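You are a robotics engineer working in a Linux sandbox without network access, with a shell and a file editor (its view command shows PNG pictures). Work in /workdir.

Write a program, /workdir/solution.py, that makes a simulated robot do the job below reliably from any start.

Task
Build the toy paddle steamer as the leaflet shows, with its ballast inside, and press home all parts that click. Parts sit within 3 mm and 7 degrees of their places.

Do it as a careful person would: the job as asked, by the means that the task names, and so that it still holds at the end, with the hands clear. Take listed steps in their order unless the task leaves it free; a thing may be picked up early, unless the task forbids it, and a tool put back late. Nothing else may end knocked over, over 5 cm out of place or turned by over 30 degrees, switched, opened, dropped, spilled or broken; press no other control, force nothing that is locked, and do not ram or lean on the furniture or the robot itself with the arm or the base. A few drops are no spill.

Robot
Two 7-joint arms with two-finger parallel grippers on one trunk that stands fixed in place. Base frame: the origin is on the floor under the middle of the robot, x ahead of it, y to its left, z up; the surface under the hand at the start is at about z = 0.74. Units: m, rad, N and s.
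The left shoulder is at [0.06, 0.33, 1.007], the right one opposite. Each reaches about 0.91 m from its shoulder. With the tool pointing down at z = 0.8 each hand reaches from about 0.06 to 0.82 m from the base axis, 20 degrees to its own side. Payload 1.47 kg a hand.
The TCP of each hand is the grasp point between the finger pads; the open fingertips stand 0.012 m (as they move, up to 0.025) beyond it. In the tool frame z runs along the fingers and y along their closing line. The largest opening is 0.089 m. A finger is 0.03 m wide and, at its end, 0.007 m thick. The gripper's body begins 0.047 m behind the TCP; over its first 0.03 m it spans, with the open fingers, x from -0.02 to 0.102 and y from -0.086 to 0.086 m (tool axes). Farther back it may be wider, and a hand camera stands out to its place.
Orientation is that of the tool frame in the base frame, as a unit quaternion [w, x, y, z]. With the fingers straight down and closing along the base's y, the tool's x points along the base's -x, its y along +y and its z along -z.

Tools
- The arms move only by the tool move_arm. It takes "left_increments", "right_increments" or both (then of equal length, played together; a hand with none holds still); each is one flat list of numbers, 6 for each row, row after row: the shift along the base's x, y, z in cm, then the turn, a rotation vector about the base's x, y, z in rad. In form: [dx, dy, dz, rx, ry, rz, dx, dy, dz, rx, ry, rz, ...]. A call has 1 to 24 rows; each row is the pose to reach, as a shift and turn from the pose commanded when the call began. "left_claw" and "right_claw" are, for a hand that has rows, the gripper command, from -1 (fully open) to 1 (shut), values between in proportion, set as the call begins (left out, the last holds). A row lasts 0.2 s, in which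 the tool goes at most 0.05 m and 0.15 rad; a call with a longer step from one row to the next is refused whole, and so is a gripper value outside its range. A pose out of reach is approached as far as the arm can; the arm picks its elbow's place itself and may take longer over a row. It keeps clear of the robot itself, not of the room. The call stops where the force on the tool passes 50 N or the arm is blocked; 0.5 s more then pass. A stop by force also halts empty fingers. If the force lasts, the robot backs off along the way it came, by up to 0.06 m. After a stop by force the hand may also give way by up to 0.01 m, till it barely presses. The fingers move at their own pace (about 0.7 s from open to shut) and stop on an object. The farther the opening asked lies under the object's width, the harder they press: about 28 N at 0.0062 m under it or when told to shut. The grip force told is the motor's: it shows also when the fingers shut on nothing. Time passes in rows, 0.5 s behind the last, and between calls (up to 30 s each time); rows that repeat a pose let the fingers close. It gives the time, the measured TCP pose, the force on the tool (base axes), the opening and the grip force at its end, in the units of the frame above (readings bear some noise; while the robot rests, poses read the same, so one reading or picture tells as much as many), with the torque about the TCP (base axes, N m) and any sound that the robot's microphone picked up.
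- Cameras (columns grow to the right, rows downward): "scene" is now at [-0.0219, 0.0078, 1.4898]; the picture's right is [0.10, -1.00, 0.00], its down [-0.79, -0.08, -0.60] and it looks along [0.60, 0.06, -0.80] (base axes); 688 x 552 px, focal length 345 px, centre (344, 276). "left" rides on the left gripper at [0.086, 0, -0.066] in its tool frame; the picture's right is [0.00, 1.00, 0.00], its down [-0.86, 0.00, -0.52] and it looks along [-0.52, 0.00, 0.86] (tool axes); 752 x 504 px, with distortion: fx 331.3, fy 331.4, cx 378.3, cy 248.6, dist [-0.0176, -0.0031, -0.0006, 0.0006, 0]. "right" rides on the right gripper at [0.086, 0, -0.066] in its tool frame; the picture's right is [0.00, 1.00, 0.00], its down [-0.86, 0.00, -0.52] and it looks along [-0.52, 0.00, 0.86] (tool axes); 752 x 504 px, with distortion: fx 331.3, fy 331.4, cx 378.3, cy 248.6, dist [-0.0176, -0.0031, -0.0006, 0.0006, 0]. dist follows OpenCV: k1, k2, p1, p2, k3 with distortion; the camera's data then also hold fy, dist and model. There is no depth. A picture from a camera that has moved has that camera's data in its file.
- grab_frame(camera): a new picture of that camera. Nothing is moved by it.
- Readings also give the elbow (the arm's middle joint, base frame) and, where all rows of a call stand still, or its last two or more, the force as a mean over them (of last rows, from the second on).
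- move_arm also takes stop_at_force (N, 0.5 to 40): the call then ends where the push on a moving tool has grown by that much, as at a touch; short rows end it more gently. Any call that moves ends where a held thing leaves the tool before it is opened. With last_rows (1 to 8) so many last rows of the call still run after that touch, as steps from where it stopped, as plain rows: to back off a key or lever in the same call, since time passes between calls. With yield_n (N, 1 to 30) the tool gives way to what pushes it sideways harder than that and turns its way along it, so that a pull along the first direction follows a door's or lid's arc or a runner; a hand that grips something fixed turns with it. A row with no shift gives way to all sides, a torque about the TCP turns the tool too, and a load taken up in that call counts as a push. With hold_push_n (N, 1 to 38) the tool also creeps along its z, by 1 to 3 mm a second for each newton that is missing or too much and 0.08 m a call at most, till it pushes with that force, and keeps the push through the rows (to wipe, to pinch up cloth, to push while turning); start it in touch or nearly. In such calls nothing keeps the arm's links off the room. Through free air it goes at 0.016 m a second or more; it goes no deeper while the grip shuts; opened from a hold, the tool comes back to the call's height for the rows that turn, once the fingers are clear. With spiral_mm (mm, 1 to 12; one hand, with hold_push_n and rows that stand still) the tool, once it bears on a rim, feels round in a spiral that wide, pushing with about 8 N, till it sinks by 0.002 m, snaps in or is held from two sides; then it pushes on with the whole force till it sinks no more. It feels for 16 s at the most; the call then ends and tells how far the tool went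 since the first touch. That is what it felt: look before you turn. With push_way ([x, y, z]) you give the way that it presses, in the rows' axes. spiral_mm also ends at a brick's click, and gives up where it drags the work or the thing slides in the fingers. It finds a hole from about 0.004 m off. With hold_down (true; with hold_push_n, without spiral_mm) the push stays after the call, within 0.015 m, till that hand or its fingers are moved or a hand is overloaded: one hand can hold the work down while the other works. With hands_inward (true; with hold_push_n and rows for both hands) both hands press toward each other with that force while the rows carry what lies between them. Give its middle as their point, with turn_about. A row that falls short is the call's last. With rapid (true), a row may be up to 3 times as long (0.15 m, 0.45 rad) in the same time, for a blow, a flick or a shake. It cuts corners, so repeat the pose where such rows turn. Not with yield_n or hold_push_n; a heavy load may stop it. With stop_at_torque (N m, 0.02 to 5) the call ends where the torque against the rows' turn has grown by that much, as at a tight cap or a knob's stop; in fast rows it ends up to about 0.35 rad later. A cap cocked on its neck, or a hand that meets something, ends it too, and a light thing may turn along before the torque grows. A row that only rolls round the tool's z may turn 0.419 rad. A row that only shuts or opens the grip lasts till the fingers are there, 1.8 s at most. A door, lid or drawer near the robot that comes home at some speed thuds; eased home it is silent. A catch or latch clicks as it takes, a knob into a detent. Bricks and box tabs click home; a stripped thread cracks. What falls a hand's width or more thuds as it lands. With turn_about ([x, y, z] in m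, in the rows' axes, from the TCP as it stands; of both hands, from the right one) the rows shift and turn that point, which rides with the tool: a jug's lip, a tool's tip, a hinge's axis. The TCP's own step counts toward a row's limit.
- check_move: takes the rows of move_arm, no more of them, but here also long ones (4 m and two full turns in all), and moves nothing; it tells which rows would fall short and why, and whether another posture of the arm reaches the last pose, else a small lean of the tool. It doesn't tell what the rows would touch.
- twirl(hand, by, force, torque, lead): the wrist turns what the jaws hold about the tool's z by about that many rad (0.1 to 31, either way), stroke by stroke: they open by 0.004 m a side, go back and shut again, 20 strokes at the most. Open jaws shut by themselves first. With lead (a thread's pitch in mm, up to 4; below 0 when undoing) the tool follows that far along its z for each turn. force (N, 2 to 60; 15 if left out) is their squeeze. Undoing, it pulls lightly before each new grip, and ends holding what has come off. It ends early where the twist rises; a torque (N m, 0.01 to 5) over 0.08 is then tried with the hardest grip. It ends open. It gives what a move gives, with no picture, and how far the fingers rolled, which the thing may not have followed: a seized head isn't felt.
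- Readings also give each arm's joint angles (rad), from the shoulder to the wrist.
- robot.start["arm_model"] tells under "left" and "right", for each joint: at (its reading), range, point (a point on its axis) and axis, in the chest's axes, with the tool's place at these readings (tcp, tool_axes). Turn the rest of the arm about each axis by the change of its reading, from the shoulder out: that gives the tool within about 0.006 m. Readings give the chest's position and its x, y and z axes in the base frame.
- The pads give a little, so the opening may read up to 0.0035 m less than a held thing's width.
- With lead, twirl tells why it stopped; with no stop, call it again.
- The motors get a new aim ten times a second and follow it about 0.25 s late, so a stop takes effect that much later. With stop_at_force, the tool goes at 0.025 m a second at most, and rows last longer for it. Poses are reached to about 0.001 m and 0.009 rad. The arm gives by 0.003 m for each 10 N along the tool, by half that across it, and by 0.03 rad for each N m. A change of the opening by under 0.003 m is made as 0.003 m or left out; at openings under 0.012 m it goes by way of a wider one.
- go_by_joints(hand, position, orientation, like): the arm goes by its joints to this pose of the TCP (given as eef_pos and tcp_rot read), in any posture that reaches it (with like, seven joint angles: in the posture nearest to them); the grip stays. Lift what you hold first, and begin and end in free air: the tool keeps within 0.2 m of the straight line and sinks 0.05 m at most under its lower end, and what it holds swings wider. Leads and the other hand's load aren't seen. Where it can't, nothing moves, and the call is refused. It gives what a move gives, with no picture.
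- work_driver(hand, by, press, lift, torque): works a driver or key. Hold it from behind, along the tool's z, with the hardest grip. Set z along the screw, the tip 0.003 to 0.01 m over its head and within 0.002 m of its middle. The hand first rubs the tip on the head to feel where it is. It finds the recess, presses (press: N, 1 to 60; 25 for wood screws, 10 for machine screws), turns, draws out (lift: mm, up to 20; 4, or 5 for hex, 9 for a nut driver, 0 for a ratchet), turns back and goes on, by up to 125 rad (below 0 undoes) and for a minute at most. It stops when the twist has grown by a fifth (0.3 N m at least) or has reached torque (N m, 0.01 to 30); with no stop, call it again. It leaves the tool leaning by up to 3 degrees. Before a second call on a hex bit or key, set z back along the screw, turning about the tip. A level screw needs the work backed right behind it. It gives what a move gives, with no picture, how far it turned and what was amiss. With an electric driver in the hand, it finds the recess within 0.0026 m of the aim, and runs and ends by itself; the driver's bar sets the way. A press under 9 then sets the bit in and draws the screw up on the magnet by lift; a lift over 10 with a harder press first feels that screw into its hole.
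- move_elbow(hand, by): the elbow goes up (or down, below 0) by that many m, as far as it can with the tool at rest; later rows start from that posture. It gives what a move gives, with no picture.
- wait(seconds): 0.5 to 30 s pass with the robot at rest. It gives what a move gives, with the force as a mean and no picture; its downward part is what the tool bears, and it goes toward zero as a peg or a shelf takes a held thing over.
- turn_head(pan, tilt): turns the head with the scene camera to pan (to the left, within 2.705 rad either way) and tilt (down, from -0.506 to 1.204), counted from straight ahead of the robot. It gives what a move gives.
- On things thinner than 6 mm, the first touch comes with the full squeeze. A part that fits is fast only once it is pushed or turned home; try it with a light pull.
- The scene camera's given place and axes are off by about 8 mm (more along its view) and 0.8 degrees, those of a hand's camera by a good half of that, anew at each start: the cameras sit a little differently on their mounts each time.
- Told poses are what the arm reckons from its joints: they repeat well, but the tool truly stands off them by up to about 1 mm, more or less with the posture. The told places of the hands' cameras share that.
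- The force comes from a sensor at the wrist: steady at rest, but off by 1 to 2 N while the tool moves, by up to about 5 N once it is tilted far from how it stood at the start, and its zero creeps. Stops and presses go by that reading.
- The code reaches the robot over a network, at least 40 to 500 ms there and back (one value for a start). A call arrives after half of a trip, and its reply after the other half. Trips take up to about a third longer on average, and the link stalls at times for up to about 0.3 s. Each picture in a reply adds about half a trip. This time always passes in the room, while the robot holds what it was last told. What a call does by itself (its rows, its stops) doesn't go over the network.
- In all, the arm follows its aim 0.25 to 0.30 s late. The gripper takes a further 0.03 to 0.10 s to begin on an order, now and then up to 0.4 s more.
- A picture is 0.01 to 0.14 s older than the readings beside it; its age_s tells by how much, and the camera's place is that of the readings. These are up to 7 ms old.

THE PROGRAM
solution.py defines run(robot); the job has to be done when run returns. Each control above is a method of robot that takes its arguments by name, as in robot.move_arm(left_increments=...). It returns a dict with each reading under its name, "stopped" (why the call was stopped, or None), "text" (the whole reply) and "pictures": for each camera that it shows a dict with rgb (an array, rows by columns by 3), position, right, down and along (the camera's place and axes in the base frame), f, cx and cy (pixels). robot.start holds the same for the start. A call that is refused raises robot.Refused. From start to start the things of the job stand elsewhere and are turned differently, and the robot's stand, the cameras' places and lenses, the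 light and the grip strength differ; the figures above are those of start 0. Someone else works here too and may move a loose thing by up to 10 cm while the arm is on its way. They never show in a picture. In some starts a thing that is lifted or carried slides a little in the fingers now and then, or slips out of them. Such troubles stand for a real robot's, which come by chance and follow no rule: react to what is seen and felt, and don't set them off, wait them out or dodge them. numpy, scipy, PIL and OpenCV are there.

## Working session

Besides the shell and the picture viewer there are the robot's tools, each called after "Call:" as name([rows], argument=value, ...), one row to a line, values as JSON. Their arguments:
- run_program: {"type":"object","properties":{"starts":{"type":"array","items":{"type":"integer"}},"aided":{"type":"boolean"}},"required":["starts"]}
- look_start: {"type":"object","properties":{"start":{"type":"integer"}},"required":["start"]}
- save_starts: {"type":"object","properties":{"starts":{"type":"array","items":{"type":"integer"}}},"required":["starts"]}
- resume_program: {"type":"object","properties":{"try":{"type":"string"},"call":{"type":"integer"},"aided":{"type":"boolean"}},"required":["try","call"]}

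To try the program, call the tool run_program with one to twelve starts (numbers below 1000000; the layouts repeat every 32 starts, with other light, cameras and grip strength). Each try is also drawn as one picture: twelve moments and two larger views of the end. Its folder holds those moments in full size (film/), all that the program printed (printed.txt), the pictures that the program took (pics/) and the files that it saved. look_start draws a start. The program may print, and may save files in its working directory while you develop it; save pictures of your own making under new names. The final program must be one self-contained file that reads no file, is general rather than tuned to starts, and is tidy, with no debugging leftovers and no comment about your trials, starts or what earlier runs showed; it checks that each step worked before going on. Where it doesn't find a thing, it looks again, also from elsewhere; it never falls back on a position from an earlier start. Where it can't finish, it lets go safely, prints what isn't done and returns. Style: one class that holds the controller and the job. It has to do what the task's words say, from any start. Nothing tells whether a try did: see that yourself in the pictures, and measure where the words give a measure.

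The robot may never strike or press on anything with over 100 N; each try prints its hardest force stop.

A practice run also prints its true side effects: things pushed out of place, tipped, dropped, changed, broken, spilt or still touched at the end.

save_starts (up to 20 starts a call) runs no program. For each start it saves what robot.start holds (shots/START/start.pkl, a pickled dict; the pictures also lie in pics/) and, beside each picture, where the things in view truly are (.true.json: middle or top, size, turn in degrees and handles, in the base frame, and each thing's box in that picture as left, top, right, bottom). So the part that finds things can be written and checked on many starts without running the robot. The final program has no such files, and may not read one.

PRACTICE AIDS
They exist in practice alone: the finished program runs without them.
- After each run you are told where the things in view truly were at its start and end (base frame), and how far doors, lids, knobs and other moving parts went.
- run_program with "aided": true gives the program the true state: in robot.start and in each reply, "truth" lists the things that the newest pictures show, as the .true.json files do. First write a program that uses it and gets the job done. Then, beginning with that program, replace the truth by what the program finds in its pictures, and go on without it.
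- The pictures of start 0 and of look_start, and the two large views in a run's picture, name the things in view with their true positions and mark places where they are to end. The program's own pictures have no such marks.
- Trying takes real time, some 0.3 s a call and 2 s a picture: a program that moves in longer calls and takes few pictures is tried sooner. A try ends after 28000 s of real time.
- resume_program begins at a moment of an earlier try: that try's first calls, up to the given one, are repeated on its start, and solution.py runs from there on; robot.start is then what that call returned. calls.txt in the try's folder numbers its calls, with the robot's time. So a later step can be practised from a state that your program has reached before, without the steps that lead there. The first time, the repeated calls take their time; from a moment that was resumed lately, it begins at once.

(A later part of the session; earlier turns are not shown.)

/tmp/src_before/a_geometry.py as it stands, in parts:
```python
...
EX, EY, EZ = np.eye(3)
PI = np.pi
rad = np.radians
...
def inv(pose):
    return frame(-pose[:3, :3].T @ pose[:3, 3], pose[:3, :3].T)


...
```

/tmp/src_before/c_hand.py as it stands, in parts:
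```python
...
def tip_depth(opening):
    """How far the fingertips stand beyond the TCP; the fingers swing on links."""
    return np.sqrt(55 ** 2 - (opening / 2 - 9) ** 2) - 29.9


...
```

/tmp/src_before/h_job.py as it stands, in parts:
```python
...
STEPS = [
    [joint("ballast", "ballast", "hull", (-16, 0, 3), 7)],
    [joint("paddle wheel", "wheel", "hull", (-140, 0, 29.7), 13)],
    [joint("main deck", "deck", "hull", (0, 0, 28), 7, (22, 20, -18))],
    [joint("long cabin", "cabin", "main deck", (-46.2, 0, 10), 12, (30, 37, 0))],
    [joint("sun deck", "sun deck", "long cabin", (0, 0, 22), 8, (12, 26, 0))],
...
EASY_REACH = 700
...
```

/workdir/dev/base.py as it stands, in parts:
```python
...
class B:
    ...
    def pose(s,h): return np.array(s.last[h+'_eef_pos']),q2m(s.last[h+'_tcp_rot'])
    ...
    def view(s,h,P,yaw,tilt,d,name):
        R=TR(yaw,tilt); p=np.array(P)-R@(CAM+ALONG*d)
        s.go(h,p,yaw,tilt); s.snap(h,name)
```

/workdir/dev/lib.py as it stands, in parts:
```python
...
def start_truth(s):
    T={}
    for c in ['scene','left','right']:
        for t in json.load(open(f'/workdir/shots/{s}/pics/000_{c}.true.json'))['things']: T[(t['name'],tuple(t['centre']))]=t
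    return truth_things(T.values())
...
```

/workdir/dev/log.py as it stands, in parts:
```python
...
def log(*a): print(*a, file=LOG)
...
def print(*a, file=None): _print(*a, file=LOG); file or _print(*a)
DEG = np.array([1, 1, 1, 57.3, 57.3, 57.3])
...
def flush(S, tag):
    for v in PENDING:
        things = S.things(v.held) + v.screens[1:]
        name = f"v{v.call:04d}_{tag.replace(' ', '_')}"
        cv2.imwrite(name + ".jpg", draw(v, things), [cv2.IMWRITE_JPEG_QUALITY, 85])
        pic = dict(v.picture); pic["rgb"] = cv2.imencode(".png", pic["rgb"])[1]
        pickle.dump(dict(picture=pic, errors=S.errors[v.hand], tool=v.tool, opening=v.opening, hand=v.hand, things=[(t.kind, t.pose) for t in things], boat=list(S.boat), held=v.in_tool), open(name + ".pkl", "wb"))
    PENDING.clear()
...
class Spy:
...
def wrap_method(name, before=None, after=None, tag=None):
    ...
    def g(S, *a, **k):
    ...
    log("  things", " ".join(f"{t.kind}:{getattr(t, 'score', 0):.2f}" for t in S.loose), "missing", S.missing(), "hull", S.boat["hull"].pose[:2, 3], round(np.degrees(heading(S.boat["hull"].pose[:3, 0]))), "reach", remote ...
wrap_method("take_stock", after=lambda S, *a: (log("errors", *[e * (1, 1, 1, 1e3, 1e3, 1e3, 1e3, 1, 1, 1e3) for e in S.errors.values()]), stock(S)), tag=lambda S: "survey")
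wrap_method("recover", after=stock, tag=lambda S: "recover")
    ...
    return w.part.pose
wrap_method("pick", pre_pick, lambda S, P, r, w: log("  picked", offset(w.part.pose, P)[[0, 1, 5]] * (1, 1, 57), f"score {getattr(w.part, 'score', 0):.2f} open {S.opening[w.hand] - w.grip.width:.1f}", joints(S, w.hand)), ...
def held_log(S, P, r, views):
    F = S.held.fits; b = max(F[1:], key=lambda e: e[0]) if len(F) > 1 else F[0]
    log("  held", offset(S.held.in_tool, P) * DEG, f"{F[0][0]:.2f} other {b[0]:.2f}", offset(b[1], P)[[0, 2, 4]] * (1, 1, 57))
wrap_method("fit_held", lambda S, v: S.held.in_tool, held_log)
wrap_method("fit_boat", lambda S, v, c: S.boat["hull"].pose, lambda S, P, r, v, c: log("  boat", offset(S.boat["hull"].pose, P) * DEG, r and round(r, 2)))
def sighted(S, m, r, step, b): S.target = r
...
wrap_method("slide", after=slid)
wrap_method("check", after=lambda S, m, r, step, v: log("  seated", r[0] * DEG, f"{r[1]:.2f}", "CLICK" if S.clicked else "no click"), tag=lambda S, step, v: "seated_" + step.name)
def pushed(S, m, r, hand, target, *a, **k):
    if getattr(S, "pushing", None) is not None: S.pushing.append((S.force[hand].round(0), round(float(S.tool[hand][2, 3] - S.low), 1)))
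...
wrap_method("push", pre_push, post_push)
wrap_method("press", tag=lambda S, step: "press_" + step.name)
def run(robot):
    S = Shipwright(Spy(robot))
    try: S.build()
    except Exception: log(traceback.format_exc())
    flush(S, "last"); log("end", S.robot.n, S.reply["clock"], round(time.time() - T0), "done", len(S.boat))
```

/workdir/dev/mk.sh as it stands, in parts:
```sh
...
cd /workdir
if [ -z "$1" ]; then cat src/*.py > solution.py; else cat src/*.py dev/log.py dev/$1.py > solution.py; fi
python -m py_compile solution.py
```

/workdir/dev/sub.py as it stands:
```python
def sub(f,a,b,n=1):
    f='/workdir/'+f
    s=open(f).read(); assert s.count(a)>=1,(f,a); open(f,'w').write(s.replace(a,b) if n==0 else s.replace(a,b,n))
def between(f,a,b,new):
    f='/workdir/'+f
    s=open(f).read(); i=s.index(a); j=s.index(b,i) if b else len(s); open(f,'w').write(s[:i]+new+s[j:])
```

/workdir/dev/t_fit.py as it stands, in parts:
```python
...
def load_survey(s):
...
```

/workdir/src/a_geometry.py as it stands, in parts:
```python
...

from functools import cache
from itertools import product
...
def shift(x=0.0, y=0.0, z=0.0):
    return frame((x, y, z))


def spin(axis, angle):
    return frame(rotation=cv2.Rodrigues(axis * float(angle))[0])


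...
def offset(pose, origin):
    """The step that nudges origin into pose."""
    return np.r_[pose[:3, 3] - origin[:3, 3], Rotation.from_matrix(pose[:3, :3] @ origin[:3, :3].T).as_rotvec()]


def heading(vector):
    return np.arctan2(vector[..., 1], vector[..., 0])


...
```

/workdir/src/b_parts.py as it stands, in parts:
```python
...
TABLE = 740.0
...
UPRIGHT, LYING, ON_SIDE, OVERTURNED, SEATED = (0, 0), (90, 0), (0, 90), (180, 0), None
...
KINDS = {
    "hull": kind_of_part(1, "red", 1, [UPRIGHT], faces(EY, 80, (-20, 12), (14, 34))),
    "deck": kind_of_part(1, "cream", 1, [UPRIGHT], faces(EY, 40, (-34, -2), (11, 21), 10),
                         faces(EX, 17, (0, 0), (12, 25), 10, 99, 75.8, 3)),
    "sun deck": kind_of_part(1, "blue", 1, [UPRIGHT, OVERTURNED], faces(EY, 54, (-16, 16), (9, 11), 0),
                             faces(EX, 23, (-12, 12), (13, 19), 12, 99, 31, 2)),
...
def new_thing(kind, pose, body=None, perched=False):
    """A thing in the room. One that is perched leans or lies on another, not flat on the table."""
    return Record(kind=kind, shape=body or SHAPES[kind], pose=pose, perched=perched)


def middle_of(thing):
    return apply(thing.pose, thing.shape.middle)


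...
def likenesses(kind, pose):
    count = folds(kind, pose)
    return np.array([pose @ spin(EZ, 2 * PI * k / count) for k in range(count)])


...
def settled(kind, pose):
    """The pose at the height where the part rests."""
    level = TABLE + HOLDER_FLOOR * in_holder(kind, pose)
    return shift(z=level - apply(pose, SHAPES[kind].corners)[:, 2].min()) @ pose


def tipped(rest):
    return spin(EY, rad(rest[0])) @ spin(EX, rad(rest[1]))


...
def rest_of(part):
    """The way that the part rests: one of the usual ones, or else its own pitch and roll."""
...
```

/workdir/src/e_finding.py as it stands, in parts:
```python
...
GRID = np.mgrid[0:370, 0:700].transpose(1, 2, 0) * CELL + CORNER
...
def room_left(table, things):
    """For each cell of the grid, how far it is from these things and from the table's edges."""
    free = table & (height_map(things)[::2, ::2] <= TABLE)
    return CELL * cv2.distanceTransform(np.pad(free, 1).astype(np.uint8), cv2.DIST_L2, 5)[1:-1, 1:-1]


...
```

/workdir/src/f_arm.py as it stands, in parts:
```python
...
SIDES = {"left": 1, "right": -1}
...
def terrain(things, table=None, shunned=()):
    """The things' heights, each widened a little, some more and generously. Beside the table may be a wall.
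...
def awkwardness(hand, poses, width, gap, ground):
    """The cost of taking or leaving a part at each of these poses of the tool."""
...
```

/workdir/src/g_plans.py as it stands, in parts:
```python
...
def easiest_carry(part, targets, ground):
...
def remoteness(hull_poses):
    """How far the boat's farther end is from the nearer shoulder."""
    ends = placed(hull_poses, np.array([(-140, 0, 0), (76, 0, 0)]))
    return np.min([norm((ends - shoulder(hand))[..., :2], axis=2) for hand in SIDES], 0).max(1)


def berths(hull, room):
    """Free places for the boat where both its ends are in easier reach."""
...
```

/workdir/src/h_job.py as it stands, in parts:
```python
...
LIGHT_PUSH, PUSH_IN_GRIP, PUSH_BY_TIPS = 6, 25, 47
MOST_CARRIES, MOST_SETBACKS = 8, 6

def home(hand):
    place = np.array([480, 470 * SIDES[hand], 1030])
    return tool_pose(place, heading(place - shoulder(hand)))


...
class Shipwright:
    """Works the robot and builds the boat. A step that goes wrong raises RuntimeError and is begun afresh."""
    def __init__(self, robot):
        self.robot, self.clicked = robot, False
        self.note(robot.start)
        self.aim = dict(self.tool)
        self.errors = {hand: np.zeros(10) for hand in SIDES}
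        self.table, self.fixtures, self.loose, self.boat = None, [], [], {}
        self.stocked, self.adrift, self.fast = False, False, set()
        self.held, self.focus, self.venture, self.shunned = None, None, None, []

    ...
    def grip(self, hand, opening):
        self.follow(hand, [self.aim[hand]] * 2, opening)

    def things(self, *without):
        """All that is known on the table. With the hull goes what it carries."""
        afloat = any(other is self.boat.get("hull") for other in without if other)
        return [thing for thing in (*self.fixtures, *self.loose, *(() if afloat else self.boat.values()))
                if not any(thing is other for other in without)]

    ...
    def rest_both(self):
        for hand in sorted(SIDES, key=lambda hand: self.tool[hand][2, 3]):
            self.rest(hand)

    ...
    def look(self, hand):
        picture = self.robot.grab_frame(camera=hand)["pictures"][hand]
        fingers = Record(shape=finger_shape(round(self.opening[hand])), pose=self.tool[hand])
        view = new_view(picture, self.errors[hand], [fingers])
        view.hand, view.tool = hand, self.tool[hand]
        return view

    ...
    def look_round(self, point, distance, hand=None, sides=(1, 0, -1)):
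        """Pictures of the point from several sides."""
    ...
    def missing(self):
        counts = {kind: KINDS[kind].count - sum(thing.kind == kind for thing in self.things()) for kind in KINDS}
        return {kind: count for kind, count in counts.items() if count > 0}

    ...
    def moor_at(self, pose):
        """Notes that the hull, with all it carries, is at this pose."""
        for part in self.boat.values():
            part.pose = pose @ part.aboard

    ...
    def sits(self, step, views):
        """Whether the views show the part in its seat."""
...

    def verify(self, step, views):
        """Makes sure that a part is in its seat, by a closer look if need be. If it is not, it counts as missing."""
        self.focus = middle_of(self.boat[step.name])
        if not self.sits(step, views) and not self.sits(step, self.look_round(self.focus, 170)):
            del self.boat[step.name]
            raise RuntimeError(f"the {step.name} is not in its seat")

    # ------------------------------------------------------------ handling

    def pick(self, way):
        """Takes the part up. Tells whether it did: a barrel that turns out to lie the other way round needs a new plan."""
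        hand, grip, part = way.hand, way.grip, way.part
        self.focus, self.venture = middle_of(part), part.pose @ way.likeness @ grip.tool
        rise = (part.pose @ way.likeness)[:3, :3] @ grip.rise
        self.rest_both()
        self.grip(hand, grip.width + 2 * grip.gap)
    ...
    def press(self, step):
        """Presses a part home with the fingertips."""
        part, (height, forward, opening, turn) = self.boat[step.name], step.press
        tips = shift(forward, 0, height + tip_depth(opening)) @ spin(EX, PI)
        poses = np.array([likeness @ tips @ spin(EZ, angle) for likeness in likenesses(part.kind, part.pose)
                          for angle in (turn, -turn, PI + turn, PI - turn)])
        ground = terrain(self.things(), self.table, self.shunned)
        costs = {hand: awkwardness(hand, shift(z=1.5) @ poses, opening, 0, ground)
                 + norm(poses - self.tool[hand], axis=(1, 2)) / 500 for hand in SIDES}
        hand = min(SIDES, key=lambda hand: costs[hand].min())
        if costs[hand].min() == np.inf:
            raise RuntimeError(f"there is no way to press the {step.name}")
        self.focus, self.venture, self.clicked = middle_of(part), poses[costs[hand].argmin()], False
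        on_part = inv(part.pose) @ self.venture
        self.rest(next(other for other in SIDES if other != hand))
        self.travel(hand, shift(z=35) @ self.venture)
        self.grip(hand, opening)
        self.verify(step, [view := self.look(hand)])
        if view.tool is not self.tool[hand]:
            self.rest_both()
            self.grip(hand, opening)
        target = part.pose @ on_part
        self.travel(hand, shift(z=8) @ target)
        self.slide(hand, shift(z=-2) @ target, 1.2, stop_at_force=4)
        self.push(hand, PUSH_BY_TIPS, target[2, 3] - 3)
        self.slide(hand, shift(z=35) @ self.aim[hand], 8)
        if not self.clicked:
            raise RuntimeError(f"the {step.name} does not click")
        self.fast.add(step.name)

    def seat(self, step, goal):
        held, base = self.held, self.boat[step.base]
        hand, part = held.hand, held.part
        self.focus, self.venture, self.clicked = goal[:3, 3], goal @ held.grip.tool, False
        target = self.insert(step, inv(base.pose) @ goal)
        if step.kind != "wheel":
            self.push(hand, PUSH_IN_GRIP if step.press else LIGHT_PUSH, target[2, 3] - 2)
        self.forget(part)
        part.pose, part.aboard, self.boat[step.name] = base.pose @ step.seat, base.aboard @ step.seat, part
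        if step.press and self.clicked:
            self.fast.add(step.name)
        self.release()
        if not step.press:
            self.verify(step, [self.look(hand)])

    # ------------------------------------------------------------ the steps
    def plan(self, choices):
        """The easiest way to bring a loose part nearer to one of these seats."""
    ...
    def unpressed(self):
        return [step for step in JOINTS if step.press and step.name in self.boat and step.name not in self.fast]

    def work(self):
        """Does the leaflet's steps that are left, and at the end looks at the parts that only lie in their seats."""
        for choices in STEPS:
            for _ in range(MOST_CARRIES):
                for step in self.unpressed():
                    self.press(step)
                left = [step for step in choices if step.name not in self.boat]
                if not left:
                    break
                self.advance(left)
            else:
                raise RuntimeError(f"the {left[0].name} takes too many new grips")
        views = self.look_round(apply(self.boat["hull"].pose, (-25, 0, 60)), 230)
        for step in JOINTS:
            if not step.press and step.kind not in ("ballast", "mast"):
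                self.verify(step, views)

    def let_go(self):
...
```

```bash
cd /workdir && python - <<'E'
exec(open('dev/sub.py').read())
H='src/h_job.py'
between(H,'    def verify(self, step, views):','    # ------------------------------------------------------------ handling','''    def verify(self, step):
        """Looks closely whether a part is in its seat. If it is not, it counts as missing."""
        self.focus = middle_of(self.boat[step.name])
        if not self.sits(step, self.look_round(self.focus, 170)):
            del self.boat[step.name]
            raise RuntimeError(f"the {step.name} is not in its seat")

''')
sub(H,'''        self.verify(step, [view := self.look(hand)])
        if view.tool is not self.tool[hand]:
            self.rest_both()
''','''        if not self.sits(step, [self.look(hand)]):
            self.verify(step)
            self.rest_both()
''')
sub(H,'''        if not step.press:
            self.verify(step, [self.look(hand)])
''','''        if not step.press and not self.sits(step, [self.look(hand)]):
            self.verify(step)
''')
sub(H,'''            if not step.press and step.kind not in ("ballast", "mast"):
                self.verify(step, views)
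''','''            if not step.press and step.kind not in ("ballast", "mast") and not self.sits(step, views):
                self.verify(step)
''')
sub(H,'''                for step in self.unpressed():
                    self.press(step)
''','''                for step in self.unpressed():
                    if self.presses[step.name] < MOST_PRESSES:
                        self.press(step)
''')
sub(H,'''        part, (height, forward, opening, turn) = self.boat[step.name], step.press
''','''        part, (height, forward, opening, turn) = self.boat[step.name], step.press
        self.presses[step.name] += 1
''')
sub(H,'self.stocked, self.adrift, self.fast = False, False, set()','self.stocked, self.adrift, self.fast, self.presses = False, False, set(), Counter()')
sub(H,'MOST_CARRIES, MOST_SETBACKS = 8, 6','MOST_CARRIES, MOST_PRESSES, MOST_SETBACKS = 8, 4, 6')
sub(H,'''            del self.boat[step.name]
''','''            del self.boat[step.name], self.presses[step.name]
''')
sub('src/a_geometry.py','from functools import cache','from collections import Counter\nfrom functools import cache')
L='dev/log.py'
between(L,'def held_log(','wrap_method("fit_boat"','''_best_fit = best_fit
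def best_fit(kind, pose, views, others, guesses):
    F = [(_best_fit(kind, pose, views, others, [g]), g[3]) for g in guesses]
    best_fit.last = (pose, F)
    return max(F, key=lambda e: e[0].score - e[1])[0]
def fits_text():
    P, F = best_fit.last
    a = max((e for e in F if e[1] == 0), key=lambda e: e[0].score)[0]; b = max((e for e in F if e[1] > 0), key=lambda e: e[0].score - e[1])[0]
    return offset(a.pose, P) * DEG, f"{a.score:.2f} other {b.score:.2f}", offset(b.pose, P) * DEG
def held_log(S, P, r, views):
    o = offset(S.held.in_tool, P) * DEG
    log("  held" if norm(o[:3]) < 2 and norm(o[3:]) < 3 else "  HELD", *fits_text())
wrap_method("fit_held", lambda S, v: S.held.in_tool, held_log)
''')
between(L,'wrap_method("check"','def pushed','''wrap_method("sits", after=lambda S, m, r, step, v: log("  sits" if r else "  NOT SITTING", step.name, len(v), *fits_text()), tag=lambda S, step, v: "sits_" + step.name)
def examined(S, n, r, kind, point):
    t = S.loose[-1] if len(S.loose) > n else None
    log(f"  examine {kind} at", point.round(), t and f"found {t.score:.2f} at {middle_of(t).round()} rest {rest_of(t)} perched {t.perched}")
wrap_method("examine", lambda S, *a: len(S.loose), examined, tag=lambda S, kind, p: "examine_" + kind)
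wrap_method("recognise", after=lambda S, *a: log("  recognised; adrift", S.adrift, "missing", S.missing()), tag=lambda S, v: "recognise")
''')
sub(L,'''wrap_method("press", tag=''','''wrap_method("press", before=lambda S, step: log(f"== [{S.robot.n}] press {step.name}"), tag=''')
sub(L,'''lambda S, P, r, w: log("  picked",''','''lambda S, P, r, w: log("  picked" if r else "  TURNED",''')
sub(L,'''log("end", S.robot.n, S.reply["clock"], round(time.time() - T0), "done", len(S.boat))''','''log("end", S.robot.n, S.reply["clock"], round(time.time() - T0), "done", len(S.boat), "fast", len(S.fast))''')
sub(L,'''"errors", *[e''','''"errors", *[e''')
sub(L,"dict(picture=pic, errors=S.errors[v.hand]","dict(picture=pic, errors=S.errors[v.hand]")
E
cat dev/none.py; cat dev/t_fit.py; grep -n "LEANING\|SQUAT\|sightings\|on_table" src/*; awk 'length>130{print FILENAME": "FNR": "length}' src/*; python -m pyflakes --version; dev/mk.sh none && echo ok
```

```text
exec(open('/workdir/dev/lib.py').read())
def load_survey(s):
    V=[];T={}
    for f in sorted(glob.glob(f'/workdir/runs/006_start{s}/[lr]*[0-9].pkl')):
        d=pickle.load(open(f,'rb')); h=d['hand']; r=d['read']
        tool=frame(1000*np.array(r[h+'_eef_pos']),q2m(r[h+'_tcp_rot']))
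        v=new_view(d['pic'],screens=[Record(shape=shape(finger_pieces(1000*r[h+'_opening'])),pose=tool)]); v.hand=h; v.name=os.path.basename(f)[:-4]; v.tool=tool
        V.append(v)
        for t in d['truth'] or []: T[(t['name'],tuple(t['centre']))]=t
    return V,truth_things(T.values()),T
if __name__=='__main__':
  for s in map(int,sys.argv[1:]):
    V,TH,T=load_survey(s); t0=time.time()
    P0=[t.pose.copy() for t in TH]
    G=[freedom([t],frame(apply(t.pose,t.shape.middle)),(10,10,.05,1e-4,1e-4,.2)) for t in TH]
    M=[freedom([v for v in V if v.hand==h],None,(5,5,5,.01,.01,.01)) for h in('left','right')]
    ms=fit(V,G,TH,(12,9,6,4,2.5,1.5,1.5),M)
    print(s,round(time.time()-t0,1),[np.r_[m.step[:3],m.step[3:]*1000].round(1) for m in M])
    print('  '+'; '.join(f"{t.kind} {agreement([m for m in ms if m.thing is t]):.2f} {g.step[0]:.1f},{g.step[1]:.1f},{np.degrees(g.step[5]):.1f}" for t,g in zip(TH,G)))
    pickle.dump(([(t.kind,t.pose) for t in TH],[m.step for m in M]),open(f'dev/fit{s}.pkl','wb'))
    cv2.imwrite('/tmp/o.png',draw(V[0],TH))
src/b_parts.py: 54: 132
ok
python3.13: No module named pyflakes
```

```bash
cd /workdir && cat > dev/t_plan.py <<'E'
N=__name__;__name__='x'; exec(open('/workdir/dev/t_fit.py').read())
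def desc(w):
    A=w.part.pose@w.likeness@w.grip.tool; B=w.goal@w.grip.tool
    return f"{w.hand[0]}{w.cost:.1f} t{np.degrees(np.arccos(-A[2,2])):.0f}/{np.degrees(np.arccos(-B[2,2])):.0f}>{w.rest}"
LEAF={1:(813,38,1.5),2:(848,31,3),3:(801,-48,1.5),5:(822,0,0),7:(896,147,3),8:(826,24,0),9:(826,-26,0),12:(920,-28,9),14:(858,62,10.5),15:(785,-81,-10.5),0:(795,77,0)}
def layout(s):
    TH=[new_thing(t.kind,t.pose) for t in (load_survey(s)[1] if os.path.exists(f'/workdir/runs/006_start{s}') else start_truth(s))]
    S=Shipwright.__new__(Shipwright); S.held=None; S.shunned=[]; S.tool={h:home(h) for h in SIDES}
    x,y,a=LEAF.get(s,(880,30,0)); S.fixtures=[new_thing('leaflet',shift(x,y,TABLE)@spin(EZ,rad(a)))]
    S.boat={'hull':[t for t in TH if t.kind=='hull'][0]}; S.loose=[t for t in TH if t.kind!='hull']; S.boat['hull'].aboard=np.eye(4)
    for t in S.loose: t.pose=settled(t.kind,t.pose)
    S.fixtures+=[new_thing('holder',shift(*t.pose[:2,3],TABLE)) for t in TH if t.kind=='mast']
    S.table=(GRID[...,0]>330)&(GRID[...,1]>-600)&(GRID[...,1]<660)
    return S
def press_cost(S,step):
    part, (height, forward, opening, turn) = S.boat[step.name], step.press
    tips = shift(forward, 0, height + tip_depth(opening)) @ spin(EX, PI)
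    poses = np.array([likeness @ tips @ spin(EZ, angle) for likeness in likenesses(part.kind, part.pose) for angle in (turn, -turn, PI + turn, PI - turn)])
    ground = terrain(S.things(), S.table)
    return min(awkwardness(hand, shift(z=1.5) @ poses, opening, 0, ground).min() for hand in SIDES)
def legs(S,ch):
    txt=''
    for leg in range(6):
        w=S.plan(ch)
        if not w: return txt+' NONE',None,leg
        txt+=' '+desc(w)
        if w.rest==SEATED: return txt,w,leg
        p=w.part; p.pose=settled(p.kind,w.goal if w.rest in KINDS[p.kind].rests else w.goal@inv(tipped(w.rest))); p.perched=False
    return txt+' LOOP',None,leg
def build(S,upto=None,out=None):
    out=[] if out is None else out
    hull=S.boat['hull']
    if remoteness(hull.pose)>EASY_REACH:
        o=S.things(hull); w=easiest_carry(hull,[berths(hull,room_left(S.table,o))],terrain(o,S.table))
        out.append(f'fetch {remoteness(hull.pose)[0]:.0f} '+(desc(w)+f' {remoteness(w.goal)[0]:.0f}' if w else 'NONE'))
        if w: S.moor_at(w.goal)
    for ch in STEPS:
        ch=list(ch)
        if ch[0].kind==upto: return ch
        while ch:
            P=[t for t in S.loose if t.kind==ch[0].kind]
            txt,w,leg=legs(S,ch)
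            if w: st,p=w.step,w.part
            else: st=ch[0]; p=P[0] if P else None; txt+=' '+(str(middle_of(p)[:2].round()) if p else '?')
            S.loose=[t for t in S.loose if t is not p]; ch=[c for c in ch if c is not st]
            t=S.boat[st.name]=new_thing(st.kind,S.boat[st.base].pose@st.seat); t.aboard=S.boat[st.base].aboard@st.seat
            pc=press_cost(S,st) if st.press else 0
            if pc>1.5: txt+=f' PRESS {pc:.1f}'
            if 'NONE [' in txt or leg or pc>1.5 or w and w.cost>3.5: out.append(st.kind+txt)
if N=='__main__':
  for s in map(int,sys.argv[1].split(',')):
    S=layout(s); out=[]; t0=time.time(); build(S,None,out)
    H=S.boat['hull'].pose
    print(s,round(time.time()-t0),'s hull',H[:2,3].round(),round(np.degrees(heading(H[:3,0]))),'; '.join(out),flush=True)
E
(python dev/t_plan.py 0,1,2,3,4,5,6,7 > /tmp/p1.txt 2>&1 &) ; python dev/t_plan.py 8,9,10,11,12,13,14,15 > /tmp/p2.txt 2>&1; sleep 20; cat /tmp/p1.txt /tmp/p2.txt
```

```text
0 36 s hull [558.  14.] -95 funnel r3.7 t20/70>None; funnel r5.2 t40/50>None; barrel r7.1 t10/60>(20, 0) r1.7 t10/10>None; barrel r8.0 t10/60>(20, 0) r1.9 t20/20>None
1 23 s hull [525.  43.] -97 funnel r4.3 t20/70>None; funnel r5.9 t10/10>(90, 0) l4.0 t20/70>None; barrel r4.8 t10/80>None; barrel l7.0 t10/60>(20, 0) r1.9 t20/20>None
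2 20 s hull [603.  98.] -70 funnel l4.6 t20/70>None; barrel l5.2 t10/80>None; barrel l8.3 t10/60>(20, 0) r2.1 t30/30>None
3 15 s hull [574.  63.] 105 fetch 734 l1.6 t10/10>(0, 0) 608; deck l4.0 t0/0>None; funnel r5.4 t20/70>None; barrel r4.5 t10/80>None; barrel l4.8 t10/80>None
4 57 s hull [564.  -8.] -90 funnel l6.4 t10/10>(90, 0) l4.4 t20/70>None; barrel r6.6 t0/0>(90, 0) l5.1 t10/80>None; barrel l10.1 t10/10>(90, 0) l6.8 t10/60>(20, 0) r1.8 t10/10>None
5 51 s hull [606.  17.] -75 fetch 730 l1.8 t10/10>(0, 0) 628; deck l5.3 t10/10>None; funnel r4.6 t20/70>None; ring r3.7 t20/20>None; barrel r6.0 t0/0>(90, 0) l4.3 t10/80>None; barrel r10.1 t10/10>(90, 0) l7.2 t10/60>(20, 0) r1.9 t20/20>None
6 20 s hull [571.  81.] 78 funnel r4.4 t20/70>None; barrel r4.7 t10/80>None; barrel r8.2 t30/40>(20, 0) l1.9 t20/20>None
7 58 s hull [497.  -3.] 45 fetch 771 l3.3 t10/10>(0, 0) 565; funnel l4.1 t10/80>None; funnel r5.7 t0/0>(90, 0) l3.9 t20/70>None; barrel r7.3 t10/10>(90, 0) r4.6 t10/80>None; barrel r10.5 t30/30>(90, 0) r5.1 t10/80>None
8 27 s hull [588. -19.] 120 fetch 741 l1.9 t10/10>(0, 0) 627; deck l4.4 t10/10>None; funnel r4.8 t30/60>None; funnel l5.9 t10/10>(90, 0) r3.9 t20/70>None; barrel l4.6 t10/80>None; barrel l7.3 t10/80>None
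9 55 s hull [599. -83.] -93 funnel r4.0 t20/70>None; funnel r8.8 t16/16>(90, 0) l4.0 t20/70>None; barrel r5.9 t0/0>(90, 0) l4.4 t10/80>None; barrel r7.9 t10/10>(90, 0) r5.7 t10/80>None
10 33 s hull [578. 183.] 168 funnel r3.5 t20/70>None; funnel l3.9 t20/70>None; barrel r7.3 t10/60>(20, 0) l1.7 t10/10>None; barrel l8.1 t40/30>(20, 0) r2.1 t30/30>None
11 21 s hull [596. -23.] 76 funnel r4.4 t20/70>None; barrel r4.5 t10/80>None; barrel r7.5 t10/60>(20, 0) l1.9 t20/20>None
12 16 s hull [583. 106.] 15 fetch 750 l2.1 t0/0>(0, 0) 631; deck l4.0 t10/10>None; funnel r5.7 t0/0>(90, 0) l3.8 t20/70>None; ring r3.7 t20/20>None; barrel r4.5 t10/80>None; barrel r6.7 t0/0>(90, 0) l4.6 t10/80>None
13 17 s hull [566.  56.] -92 funnel r5.1 t30/60>None; barrel l5.2 t10/80>None; barrel l7.7 t10/60>(20, 0) r1.9 t20/20>None
14 71 s hull [620. 112.] -90 deck l5.1 t10/10>None; funnel l4.9 t10/10>(90, 0) l3.0 t10/80>None; funnel l6.8 t10/10>(90, 0) r4.5 t20/70>None; barrel r6.9 t10/60>(20, 0) l1.4 t30/30>None; barrel r9.1 t0/0>(90, 0) l7.2 t10/60>(20, 0) l1.9 t10/10>None
15 37 s hull [523. -82.] -129 funnel r4.5 t20/70>None; barrel r7.0 t10/60>(20, 0) r1.7 t10/10>None; barrel r7.5 t10/60>(20, 0) l1.9 t20/20>None
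```

Call:
run_program(starts=[6,7], aided=true)

```text
start 6: the program ran to its end; ended at 1160 s after 533 calls; force stops 0; side effects: none; picture: runs/010_start6/film.png
truly, at the start (base frame, m): toy hull middle [0.566, 0.058, 0.76], turned 78.0 degrees; ballast block middle [0.429, 0.179, 0.748], turned -62.0 degrees; paddle wheel middle [0.448, 0.287, 0.762], turned -108.0 degrees; funnel band middle [0.629, -0.372, 0.747], turned 178.0 degrees; funnel band middle [0.398, -0.086, 0.747], turned -50.0 degrees; toy mast middle [0.513, -0.306, 0.781], turned -90.0 degrees; life ring middle [0.448, -0.204, 0.744], turned 154.0 degrees; main deck middle [0.605, 0.501, 0.753], turned 16.0 degrees; long cabin middle [0.598, 0.282, 0.755], turned 79.0 degrees; sun deck middle [0.385, 0.479, 0.752], turned 73.0 degrees; wheelhouse middle [0.551, -0.198, 0.753], turned 156.0 degrees; wheelhouse roof middle [0.396, -0.001, 0.747], turned 147.0 degrees; toy funnel middle [0.682, -0.355, 0.75], turned -127.0 degrees; toy barrel middle [0.652, -0.119, 0.749], turned 62.0 degrees; toy funnel middle [0.447, -0.142, 0.75], turned -106.0 degrees; toy barrel middle [0.451, -0.072, 0.749], turned -24.0 degrees
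truly, at the end (base frame, m): toy hull middle [0.573, 0.057, 0.76], turned 78.0 degrees; paddle wheel middle [0.551, -0.057, 0.77], turned -102.0 degrees; funnel band middle [0.567, 0.029, 0.846], turned -117.0 degrees; funnel band middle [0.561, 0.0, 0.846], turned 0.0 degrees; toy mast middle [0.593, 0.156, 0.816], turned -71.0 degrees; life ring middle [0.594, 0.155, 0.783], turned -154.0 degrees; main deck middle [0.578, 0.081, 0.782], turned 78.0 degrees; long cabin middle [0.569, 0.036, 0.794], turned -102.0 degrees; sun deck middle [0.569, 0.036, 0.813], turned 78.0 degrees; wheelhouse middle [0.575, 0.066, 0.826], turned -102.0 degrees; wheelhouse roof middle [0.575, 0.066, 0.841], turned 78.0 degrees; toy funnel middle [0.567, 0.028, 0.836], turned 122.0 degrees; toy barrel middle [0.603, 0.113, 0.79], turned 171.0 degrees; toy funnel middle [0.561, 0.0, 0.836], turned -132.0 degrees; toy barrel middle [0.567, 0.12, 0.791], turned 152.0 degrees; mast lamp middle [0.593, 0.156, 0.852], turned 121.0 degrees
Setback: the fingers missed the deck.
Setback: the band has slipped out of the fingers.
The paddle steamer is built.

start 7: the program ran to its end; ended at 1326 s after 531 calls; force stops 0; side effects: none; picture: runs/010_start7/film.png
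truly, at the start (base frame, m): toy hull middle [0.708, 0.151, 0.76], turned -4.0 degrees; ballast block middle [0.637, 0.034, 0.748], turned -167.0 degrees; paddle wheel middle [0.557, 0.324, 0.762], turned -99.0 degrees; funnel band middle [0.628, -0.308, 0.747], turned -130.0 degrees; funnel band middle [0.534, -0.273, 0.747], turned 120.0 degrees; toy mast middle [0.778, -0.304, 0.781], turned -102.0 degrees; life ring middle [0.677, -0.235, 0.744], turned 88.0 degrees; main deck middle [0.736, 0.28, 0.753], turned -14.0 degrees; long cabin middle [0.616, 0.46, 0.755], turned -111.0 degrees; sun deck middle [0.5, 0.149, 0.752], turned -36.0 degrees; wheelhouse middle [0.457, 0.289, 0.753], turned -31.0 degrees; wheelhouse roof middle [0.575, -0.173, 0.747], turned 173.0 degrees; toy funnel middle [0.567, -0.066, 0.75], turned -141.0 degrees; toy barrel middle [0.73, -0.044, 0.749], turned 161.0 degrees; toy funnel middle [0.677, -0.172, 0.75], turned 65.0 degrees; toy barrel middle [0.786, 0.029, 0.749], turned -133.0 degrees
truly, at the end (base frame, m): toy hull middle [0.628, 0.121, 0.76], turned 44.0 degrees; paddle wheel middle [0.545, 0.041, 0.77], turned -136.0 degrees; funnel band middle [0.587, 0.08, 0.846], turned -86.0 degrees; funnel band middle [0.607, 0.1, 0.846], turned 164.0 degrees; toy mast middle [0.7, 0.191, 0.816], turned -23.0 degrees; life ring middle [0.7, 0.192, 0.783], turned 88.0 degrees; main deck middle [0.646, 0.138, 0.782], turned 44.0 degrees; long cabin middle [0.613, 0.106, 0.794], turned -136.0 degrees; sun deck middle [0.613, 0.106, 0.813], turned 44.0 degrees; wheelhouse middle [0.635, 0.127, 0.826], turned 44.0 degrees; wheelhouse roof middle [0.635, 0.127, 0.841], turned -136.0 degrees; toy funnel middle [0.607, 0.1, 0.836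], turned 89.0 degrees; toy barrel middle [0.659, 0.176, 0.79], turned 100.0 degrees; toy funnel middle [0.586, 0.08, 0.836], turned -76.0 degrees; toy barrel middle [0.684, 0.15, 0.79], turned 180.0 degrees; mast lamp middle [0.7, 0.191, 0.852], turned -143.0 degrees
The paddle steamer is built.
```

```bash
cd /workdir/runs && cat > ../dev/lv.sh <<'E'
#!/bin/bash
grep -v "^  boat\|^  held\|  picked\|snap$" $1/log.txt | sed 's/ clock.*//' | cut -c1-230
E
chmod +x ../dev/lv.sh; ../dev/lv.sh 010_start6
```

```text
errors [-5.4 -0.9 -4.4 -3.4 -6.7 -3.   2.8 -0.9  0.3 -0.8] [ 1.9 -5.3  8.2  2.9 -0.8  1.5  7.  -0.   0.2 -0.4]
  things deck:0.89 sun deck:0.65 wheel:0.72 cabin:0.91 wheelhouse:0.86 roof:0.83 ring:0.81 lamp:0.74 funnel:0.87 funnel:0.72 mast:0.65 ballast:0.80 band:0.86 band:0.74 barrel:0.79 barrel:0.72 missing {} hull [571.2  80.7] 78 reach
== [50] ballast -> ballast left cost 2.2 w50 tilt 0/0 at [429. 179.]
  [65] F4 stop [-0.6  0.4  1.3  0.1  0.1 -0.1] f [-0.2 -0.5  0.7] open 0.0 [ 0.4  1.8 -0.4  0.8  0.5]
  push grip none 6/2@1.2 6/1@1.5 8/2@1.5 0/1@1.4
  sits ballast 1 [-0.1 -0.1 -0.2  0.  -0.1  0.1] 0.73 other 0.95 [ 0.4 -0.2 -0.2 -0.9 -4.1  0.2]
== [72] wheel -> paddle wheel left cost 1.4 w27.6 tilt 10/18 at [448. 286.]
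  [86] F4 free [ 0.3 -0.2  0.8 -0.   0.1  0.2] f [-0.3 -0.1 -0.3] open -0.2 [ 0.5  1.5 -0.1  1.   0.4]
  sits paddle wheel 1 [ -0.1   0.1  -0.2 -11.3   2.4   0.1] 0.90 other 0.46 [-0.9  0.3  1.2 -5.1  1.7  0. ]
== [89] deck -> main deck left cost 2.9 w40 tilt 0/0 at [605. 501.]
Setback: the fingers missed the deck.
  recognised; adrift False missing {'deck': 1}
  examine deck at [582. 583. 753.] found 0.86 at [582. 583. 753.] rest (0, 0) perched False
  things sun deck:0.68 cabin:0.88 wheelhouse:0.86 roof:0.83 ring:0.81 lamp:0.74 funnel:0.87 funnel:0.72 mast:0.65 band:0.86 band:0.74 barrel:0.79 barrel:0.72 deck:0.86 missing {} hull [571.8  80.2] 78 reach [555.6]
== [115] deck -> main deck left cost 2.9 w40 tilt 0/0 at [582. 583.]
  [129] F4 stop [-0.  -0.2  1.6 -0.3  0.1 -0. ] f [0.1 0.2 0.7] open 0.0 [ 0.2  1.8 -0.1  0.8  1.9]
  push grip CLICK 5/2@1.5 11/2@1.6 15/4@1.6 22/6@0.8 1/0@0.6
== [136] cabin -> long cabin left cost 1.5 w47.2 tilt 20/20 at [598. 282.]
  [151] F4 stop [ 0.2  0.1  1.5  0.  -0.1  0.3] f [ 0.6 -0.2  0.8] open -0.0 [ 0.3  1.5 -0.6  1.2 -0.8]
  push grip CLICK 6/1@1.4 12/3@1.3 15/2@1.2 22/5@0.8 24/2@0.6 25/1@0.5 26/1@0.3 26/1@-0.1 1/1@0.1
== [162] sun deck -> sun deck left cost 2.5 w54 tilt 10/10 at [385. 479.]
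  [176] F4 stop [ 0.4 -0.1  1.2  0.1 -0.1 -0.3] f [0.  0.  0.8] open 0.0 [0.1 1.8 0.1 0.8 1.7]
  push grip none 5/1@1.1 10/4@0.9 14/4@0.8 18/4@0.6 24/4@0.4 24/2@0.4 26/2@0.0 2/0@0.6
== [186] press sun deck
  sits sun deck 1 [ 0.2 -0.1  0.5  0.2 -0.  -0.5] 0.75 other 0.79 [ 0.2 -0.5  1.2 -0.  -0.2 -0.5]
  push TIPS CLICK 6/2@0.6 11/3@0.5 16/5@0.3 21/5@-0.0 23/4@-1.3 3/1@-0.7
== [199] funnel -> aft funnel left cost 3.2 w21.1 tilt 10/80 at [ 447. -142.]
  [215] F4 stop [ 0.7 -0.   1.2 -0.2 -0.1 -0.2] f [ 1.4 -1.7  1.5] open -0.2 [-0.2  1.4 -1.1  1.6  2.4]
  push grip CLICK 5/1@0.9 10/1@0.0 1/3@0.2
== [220] funnel -> fore funnel right cost 4.4 w21.1 tilt 20/70 at [ 681. -354.]
  [235] F4 stop [ 0.2 -0.1  2.1 -0.1 -0.1  0.1] f [ 0.9 -0.1  1.5] open -0.2 [-0.4  1.1 -0.8  1.6 -1. ]
  push grip CLICK 7/1@1.8 10/2@0.8 2/1@0.9
== [240] band -> fore band right cost 1.1 w23.6 tilt 0/0 at [ 629. -372.]
      [251] move_arm stopped in row 6 (right hand): the held thing left the tool 
Setback: the band has slipped out of the fingers.
  recognised; adrift False missing {'band': 1}
  examine band at [ 607. -321.  747.] found 0.83 at [ 607. -322.  747.] rest (0, 0) perched False
  things wheelhouse:0.78 roof:0.83 ring:0.84 lamp:0.85 mast:0.78 band:0.86 barrel:0.74 barrel:0.65 band:0.83 missing {} hull [574.8  78.4] 79 reach [558.6]
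== [270] band -> fore band right cost 1.1 w23.6 tilt 0/0 at [ 607. -322.]
  [287] F4 stop [ 0.5  0.   0.2 -0.   0.   0.2] f [-0.2  0.   1. ] open 0.2 [ 0.4  1.5 -0.3  1.1 -0.3]
  push grip none 4/1@0.2 8/2@0.1 1/0@0.2
  sits fore band 1 [ 0.4  0.  -0.3  0.1 -0.2  0. ] 0.78 other 0.75 [ 0.9  0.6  0.4  1.3 -1.9 -0. ]
== [293] band -> aft band right cost 1.1 w23.6 tilt 0/0 at [399. -86.]
  [307] F4 stop [ 0.1  0.3 17.6  0.   0.1  0. ] f [-0.2  0.1  0.1] open -0.6 [ 0.5  1.6 -0.3  1.1 -0.6]
  [309] F2 stop [-1.1  2.3 -0.4  0.1 -0.3  0. ] f [-0.3  0.2  0.5] open -0.6 [ 0.5  1.6 -0.3  1.  -0.6]
  push grip none 6/3@-0.5 6/1@-0.5 7/1@-0.6 1/0@-0.4
  sits aft band 1 [-0.4 -0.1  0.3  0.2 -0.2 -0. ] 0.75 other 0.71 [-0.2  0.4  1.1  0.9 -0.8 -0. ]
== [316] wheelhouse -> wheelhouse right cost 1.1 w36 tilt 0/0 at [ 552. -198.]
  [330] F4 stop [ 0.   0.2  1.1 -0.3  0.2  0. ] f [-0.1 -0.4  0.6] open 0.0 [ 0.6  1.3 -0.5  1.1 -0.4]
  push grip none 4/2@0.9 10/4@0.8 13/4@0.8 17/3@0.7 22/6@0.5 24/3@0.4 25/3@0.3 25/1@0.3 26/1@0.3 2/1@1.2
== [342] press wheelhouse
  sits wheelhouse 1 [ 0.1 -0.1  0.4 -0.3 -0.  -0.1] 0.97 other 0.97 [ 0.3  0.1  1.  -0.6 -0.1 -0.1]
      [355] move_arm stopped in row 3 (right hand): the held thing left the tool 
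  push TIPS CLICK 4/1@-0.2 9/2@-0.4 13/4@-0.5 18/4@-0.6 20/2@-1.0 24/5@-1.3 28/4@-2.2 2/1@-1.3 2/1@-1.2
== [357] roof -> roof left cost 2.1 w42 tilt 0/0 at [396.  -1.]
  [371] F4 stop [ 0.4 -0.4  1.2  0.2 -0.2  0.1] f [-0.4  0.   0.8] open 0.1 [ 0.6  1.7 -0.3  1.  -1.1]
  push grip none 5/2@1.1 11/3@1.0 16/5@0.9 20/4@0.7 24/3@0.7 25/3@0.6 26/3@0.5 2/1@1.5
== [381] press roof
  sits roof 1 [ 0.2  0.   0.1  0.1 -0.  -0.2] 0.92 other 0.79 [-0.  -0.5  1.4  1.2  0.6 -0. ]
  push TIPS CLICK 6/1@-0.1 10/2@-0.2 15/4@-0.3 21/5@-0.2 24/4@-0.3 28/4@-0.4 33/6@-1.7 2/1@-1.0
== [395] ring -> life ring left cost 2.5 w33 tilt 0/0 at [ 448. -203.]
  [410] F4 stop [ 0.3 -0.1  0.7  0.1  0.   0.1] f [-0.1  0.2 -0.1] open -1.0 [ 0.4  1.8 -0.3  0.8  0.3]
  push grip none 5/2@0.6 6/2@0.6 0/0@0.7
  sits life ring 1 [-0.   0.   0.  -0.  -0.1  0. ] 0.83 other 0.82 [ 0.4 -0.   0.7 -0.2 -0.5 -0. ]
== [416] barrel -> port barrel right cost 4.6 w18 tilt 10/80 at [451. -72.]
  [432] F4 stop [-0.1  0.2  3.6 -0.   0.1 -0.1] f [ 0.7 -0.2  0.1] open 0.0 [-0.1  1.3 -1.4  1.4  2.4]
  [434] F2 stop [-0.2  0.2 -1.3 -0.3 -1.6 -1.5] f [ 0.7 -0.4  1. ] open 0.0 [-0.1  1.2 -1.4  1.4  2.4]
  push grip CLICK 1/1@-1.2
== [437] barrel -> (20, 0) right cost 8.2 w18 tilt 30/40 at [ 652. -119.]
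  [451] F3 stop [-0.2  0.2  2.6 -0.3 -0.1  0.1] f [-0.1 -0.1  0.9] open 0.0 [ 0.1  1.5 -0.1  1.6  0. ]
== [453] barrel -> starboard barrel left cost 1.9 w18 tilt 20/20 at [383. -32.]
  [469] F4 stop [ 0.3 -0.4  5.7  0.2  0.4  0. ] f [-0.8  0.   0. ] open 0.0 [0.4 1.8 0.2 0.8 1.5]
  [471] F2 stop [-0.  -0.4  0.3  0.  -0.1  0. ] f [-0.9  0.3  0.2] open 0.0 [0.4 1.8 0.2 0.8 1.5]
  push grip CLICK 0/1@0.3
== [474] mast -> mast right cost 0.2 w12.4 tilt 10/10 at [ 514. -305.]
  [488] F4 free [ 0.4  0.5 -1.1  0.   0.2  0.2] f [-0.4  0.   1.8] open -0.2 [ 0.2  1.1 -0.2  1.  -0. ]
  push grip none 7/4@-1.1 7/1@-1.2 7/1@-1.2 8/1@-1.2 2/0@-1.1
  sits mast 1 [-0.   0.1 -0.3 -0.4  0.3  0. ] 0.88 other 0.89 [ 0.7  0.9  2.8 -1.   0.8  0. ]
== [496] lamp -> mast lamp right cost 2.2 w16 tilt 20/20 at [ 713. -225.]
  [512] F4 stop [ 0.8  0.2  1.1  0.2 -0.2 -0.1] f [-0.6 -0.4  1.1] open -0.5 [-0.   1.4  0.1  0.7 -0.2]
  push grip CLICK 4/1@1.0 7/1@0.9 10/1@0.6 14/1@0.4 16/1@0.3 18/1@-0.8 2/0@-0.4
  sits paddle wheel 3 [  0.9  -0.3  -1.  -11.    2.4  -0.2] 0.79 other 0.47 [ 1.1 -0.3 -1.1 -3.2  0.2 -0.1]
  sits aft band 3 [-0.4  0.3 -0.2 -0.1  0.1 -0. ] 0.77 other 0.80 [-0.5  0.3 -0.2 -1.3  1.   0. ]
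  sits fore band 3 [ 0.5  0.4 -0.  -0.3  0.  -0. ] 0.77 other 0.82 [ 0.6  0.3  0.1 -1.7  0.4 -0.1]
  sits life ring 3 [ 0.4 -0.1  0.7 -0.4 -0.1  0. ] 0.87 other 0.86 [ 0.5 -0.2  1.  -0.5 -0.9 -0. ]
The paddle steamer is built.
end 533 1160.2 1175 done 17 fast 10
```

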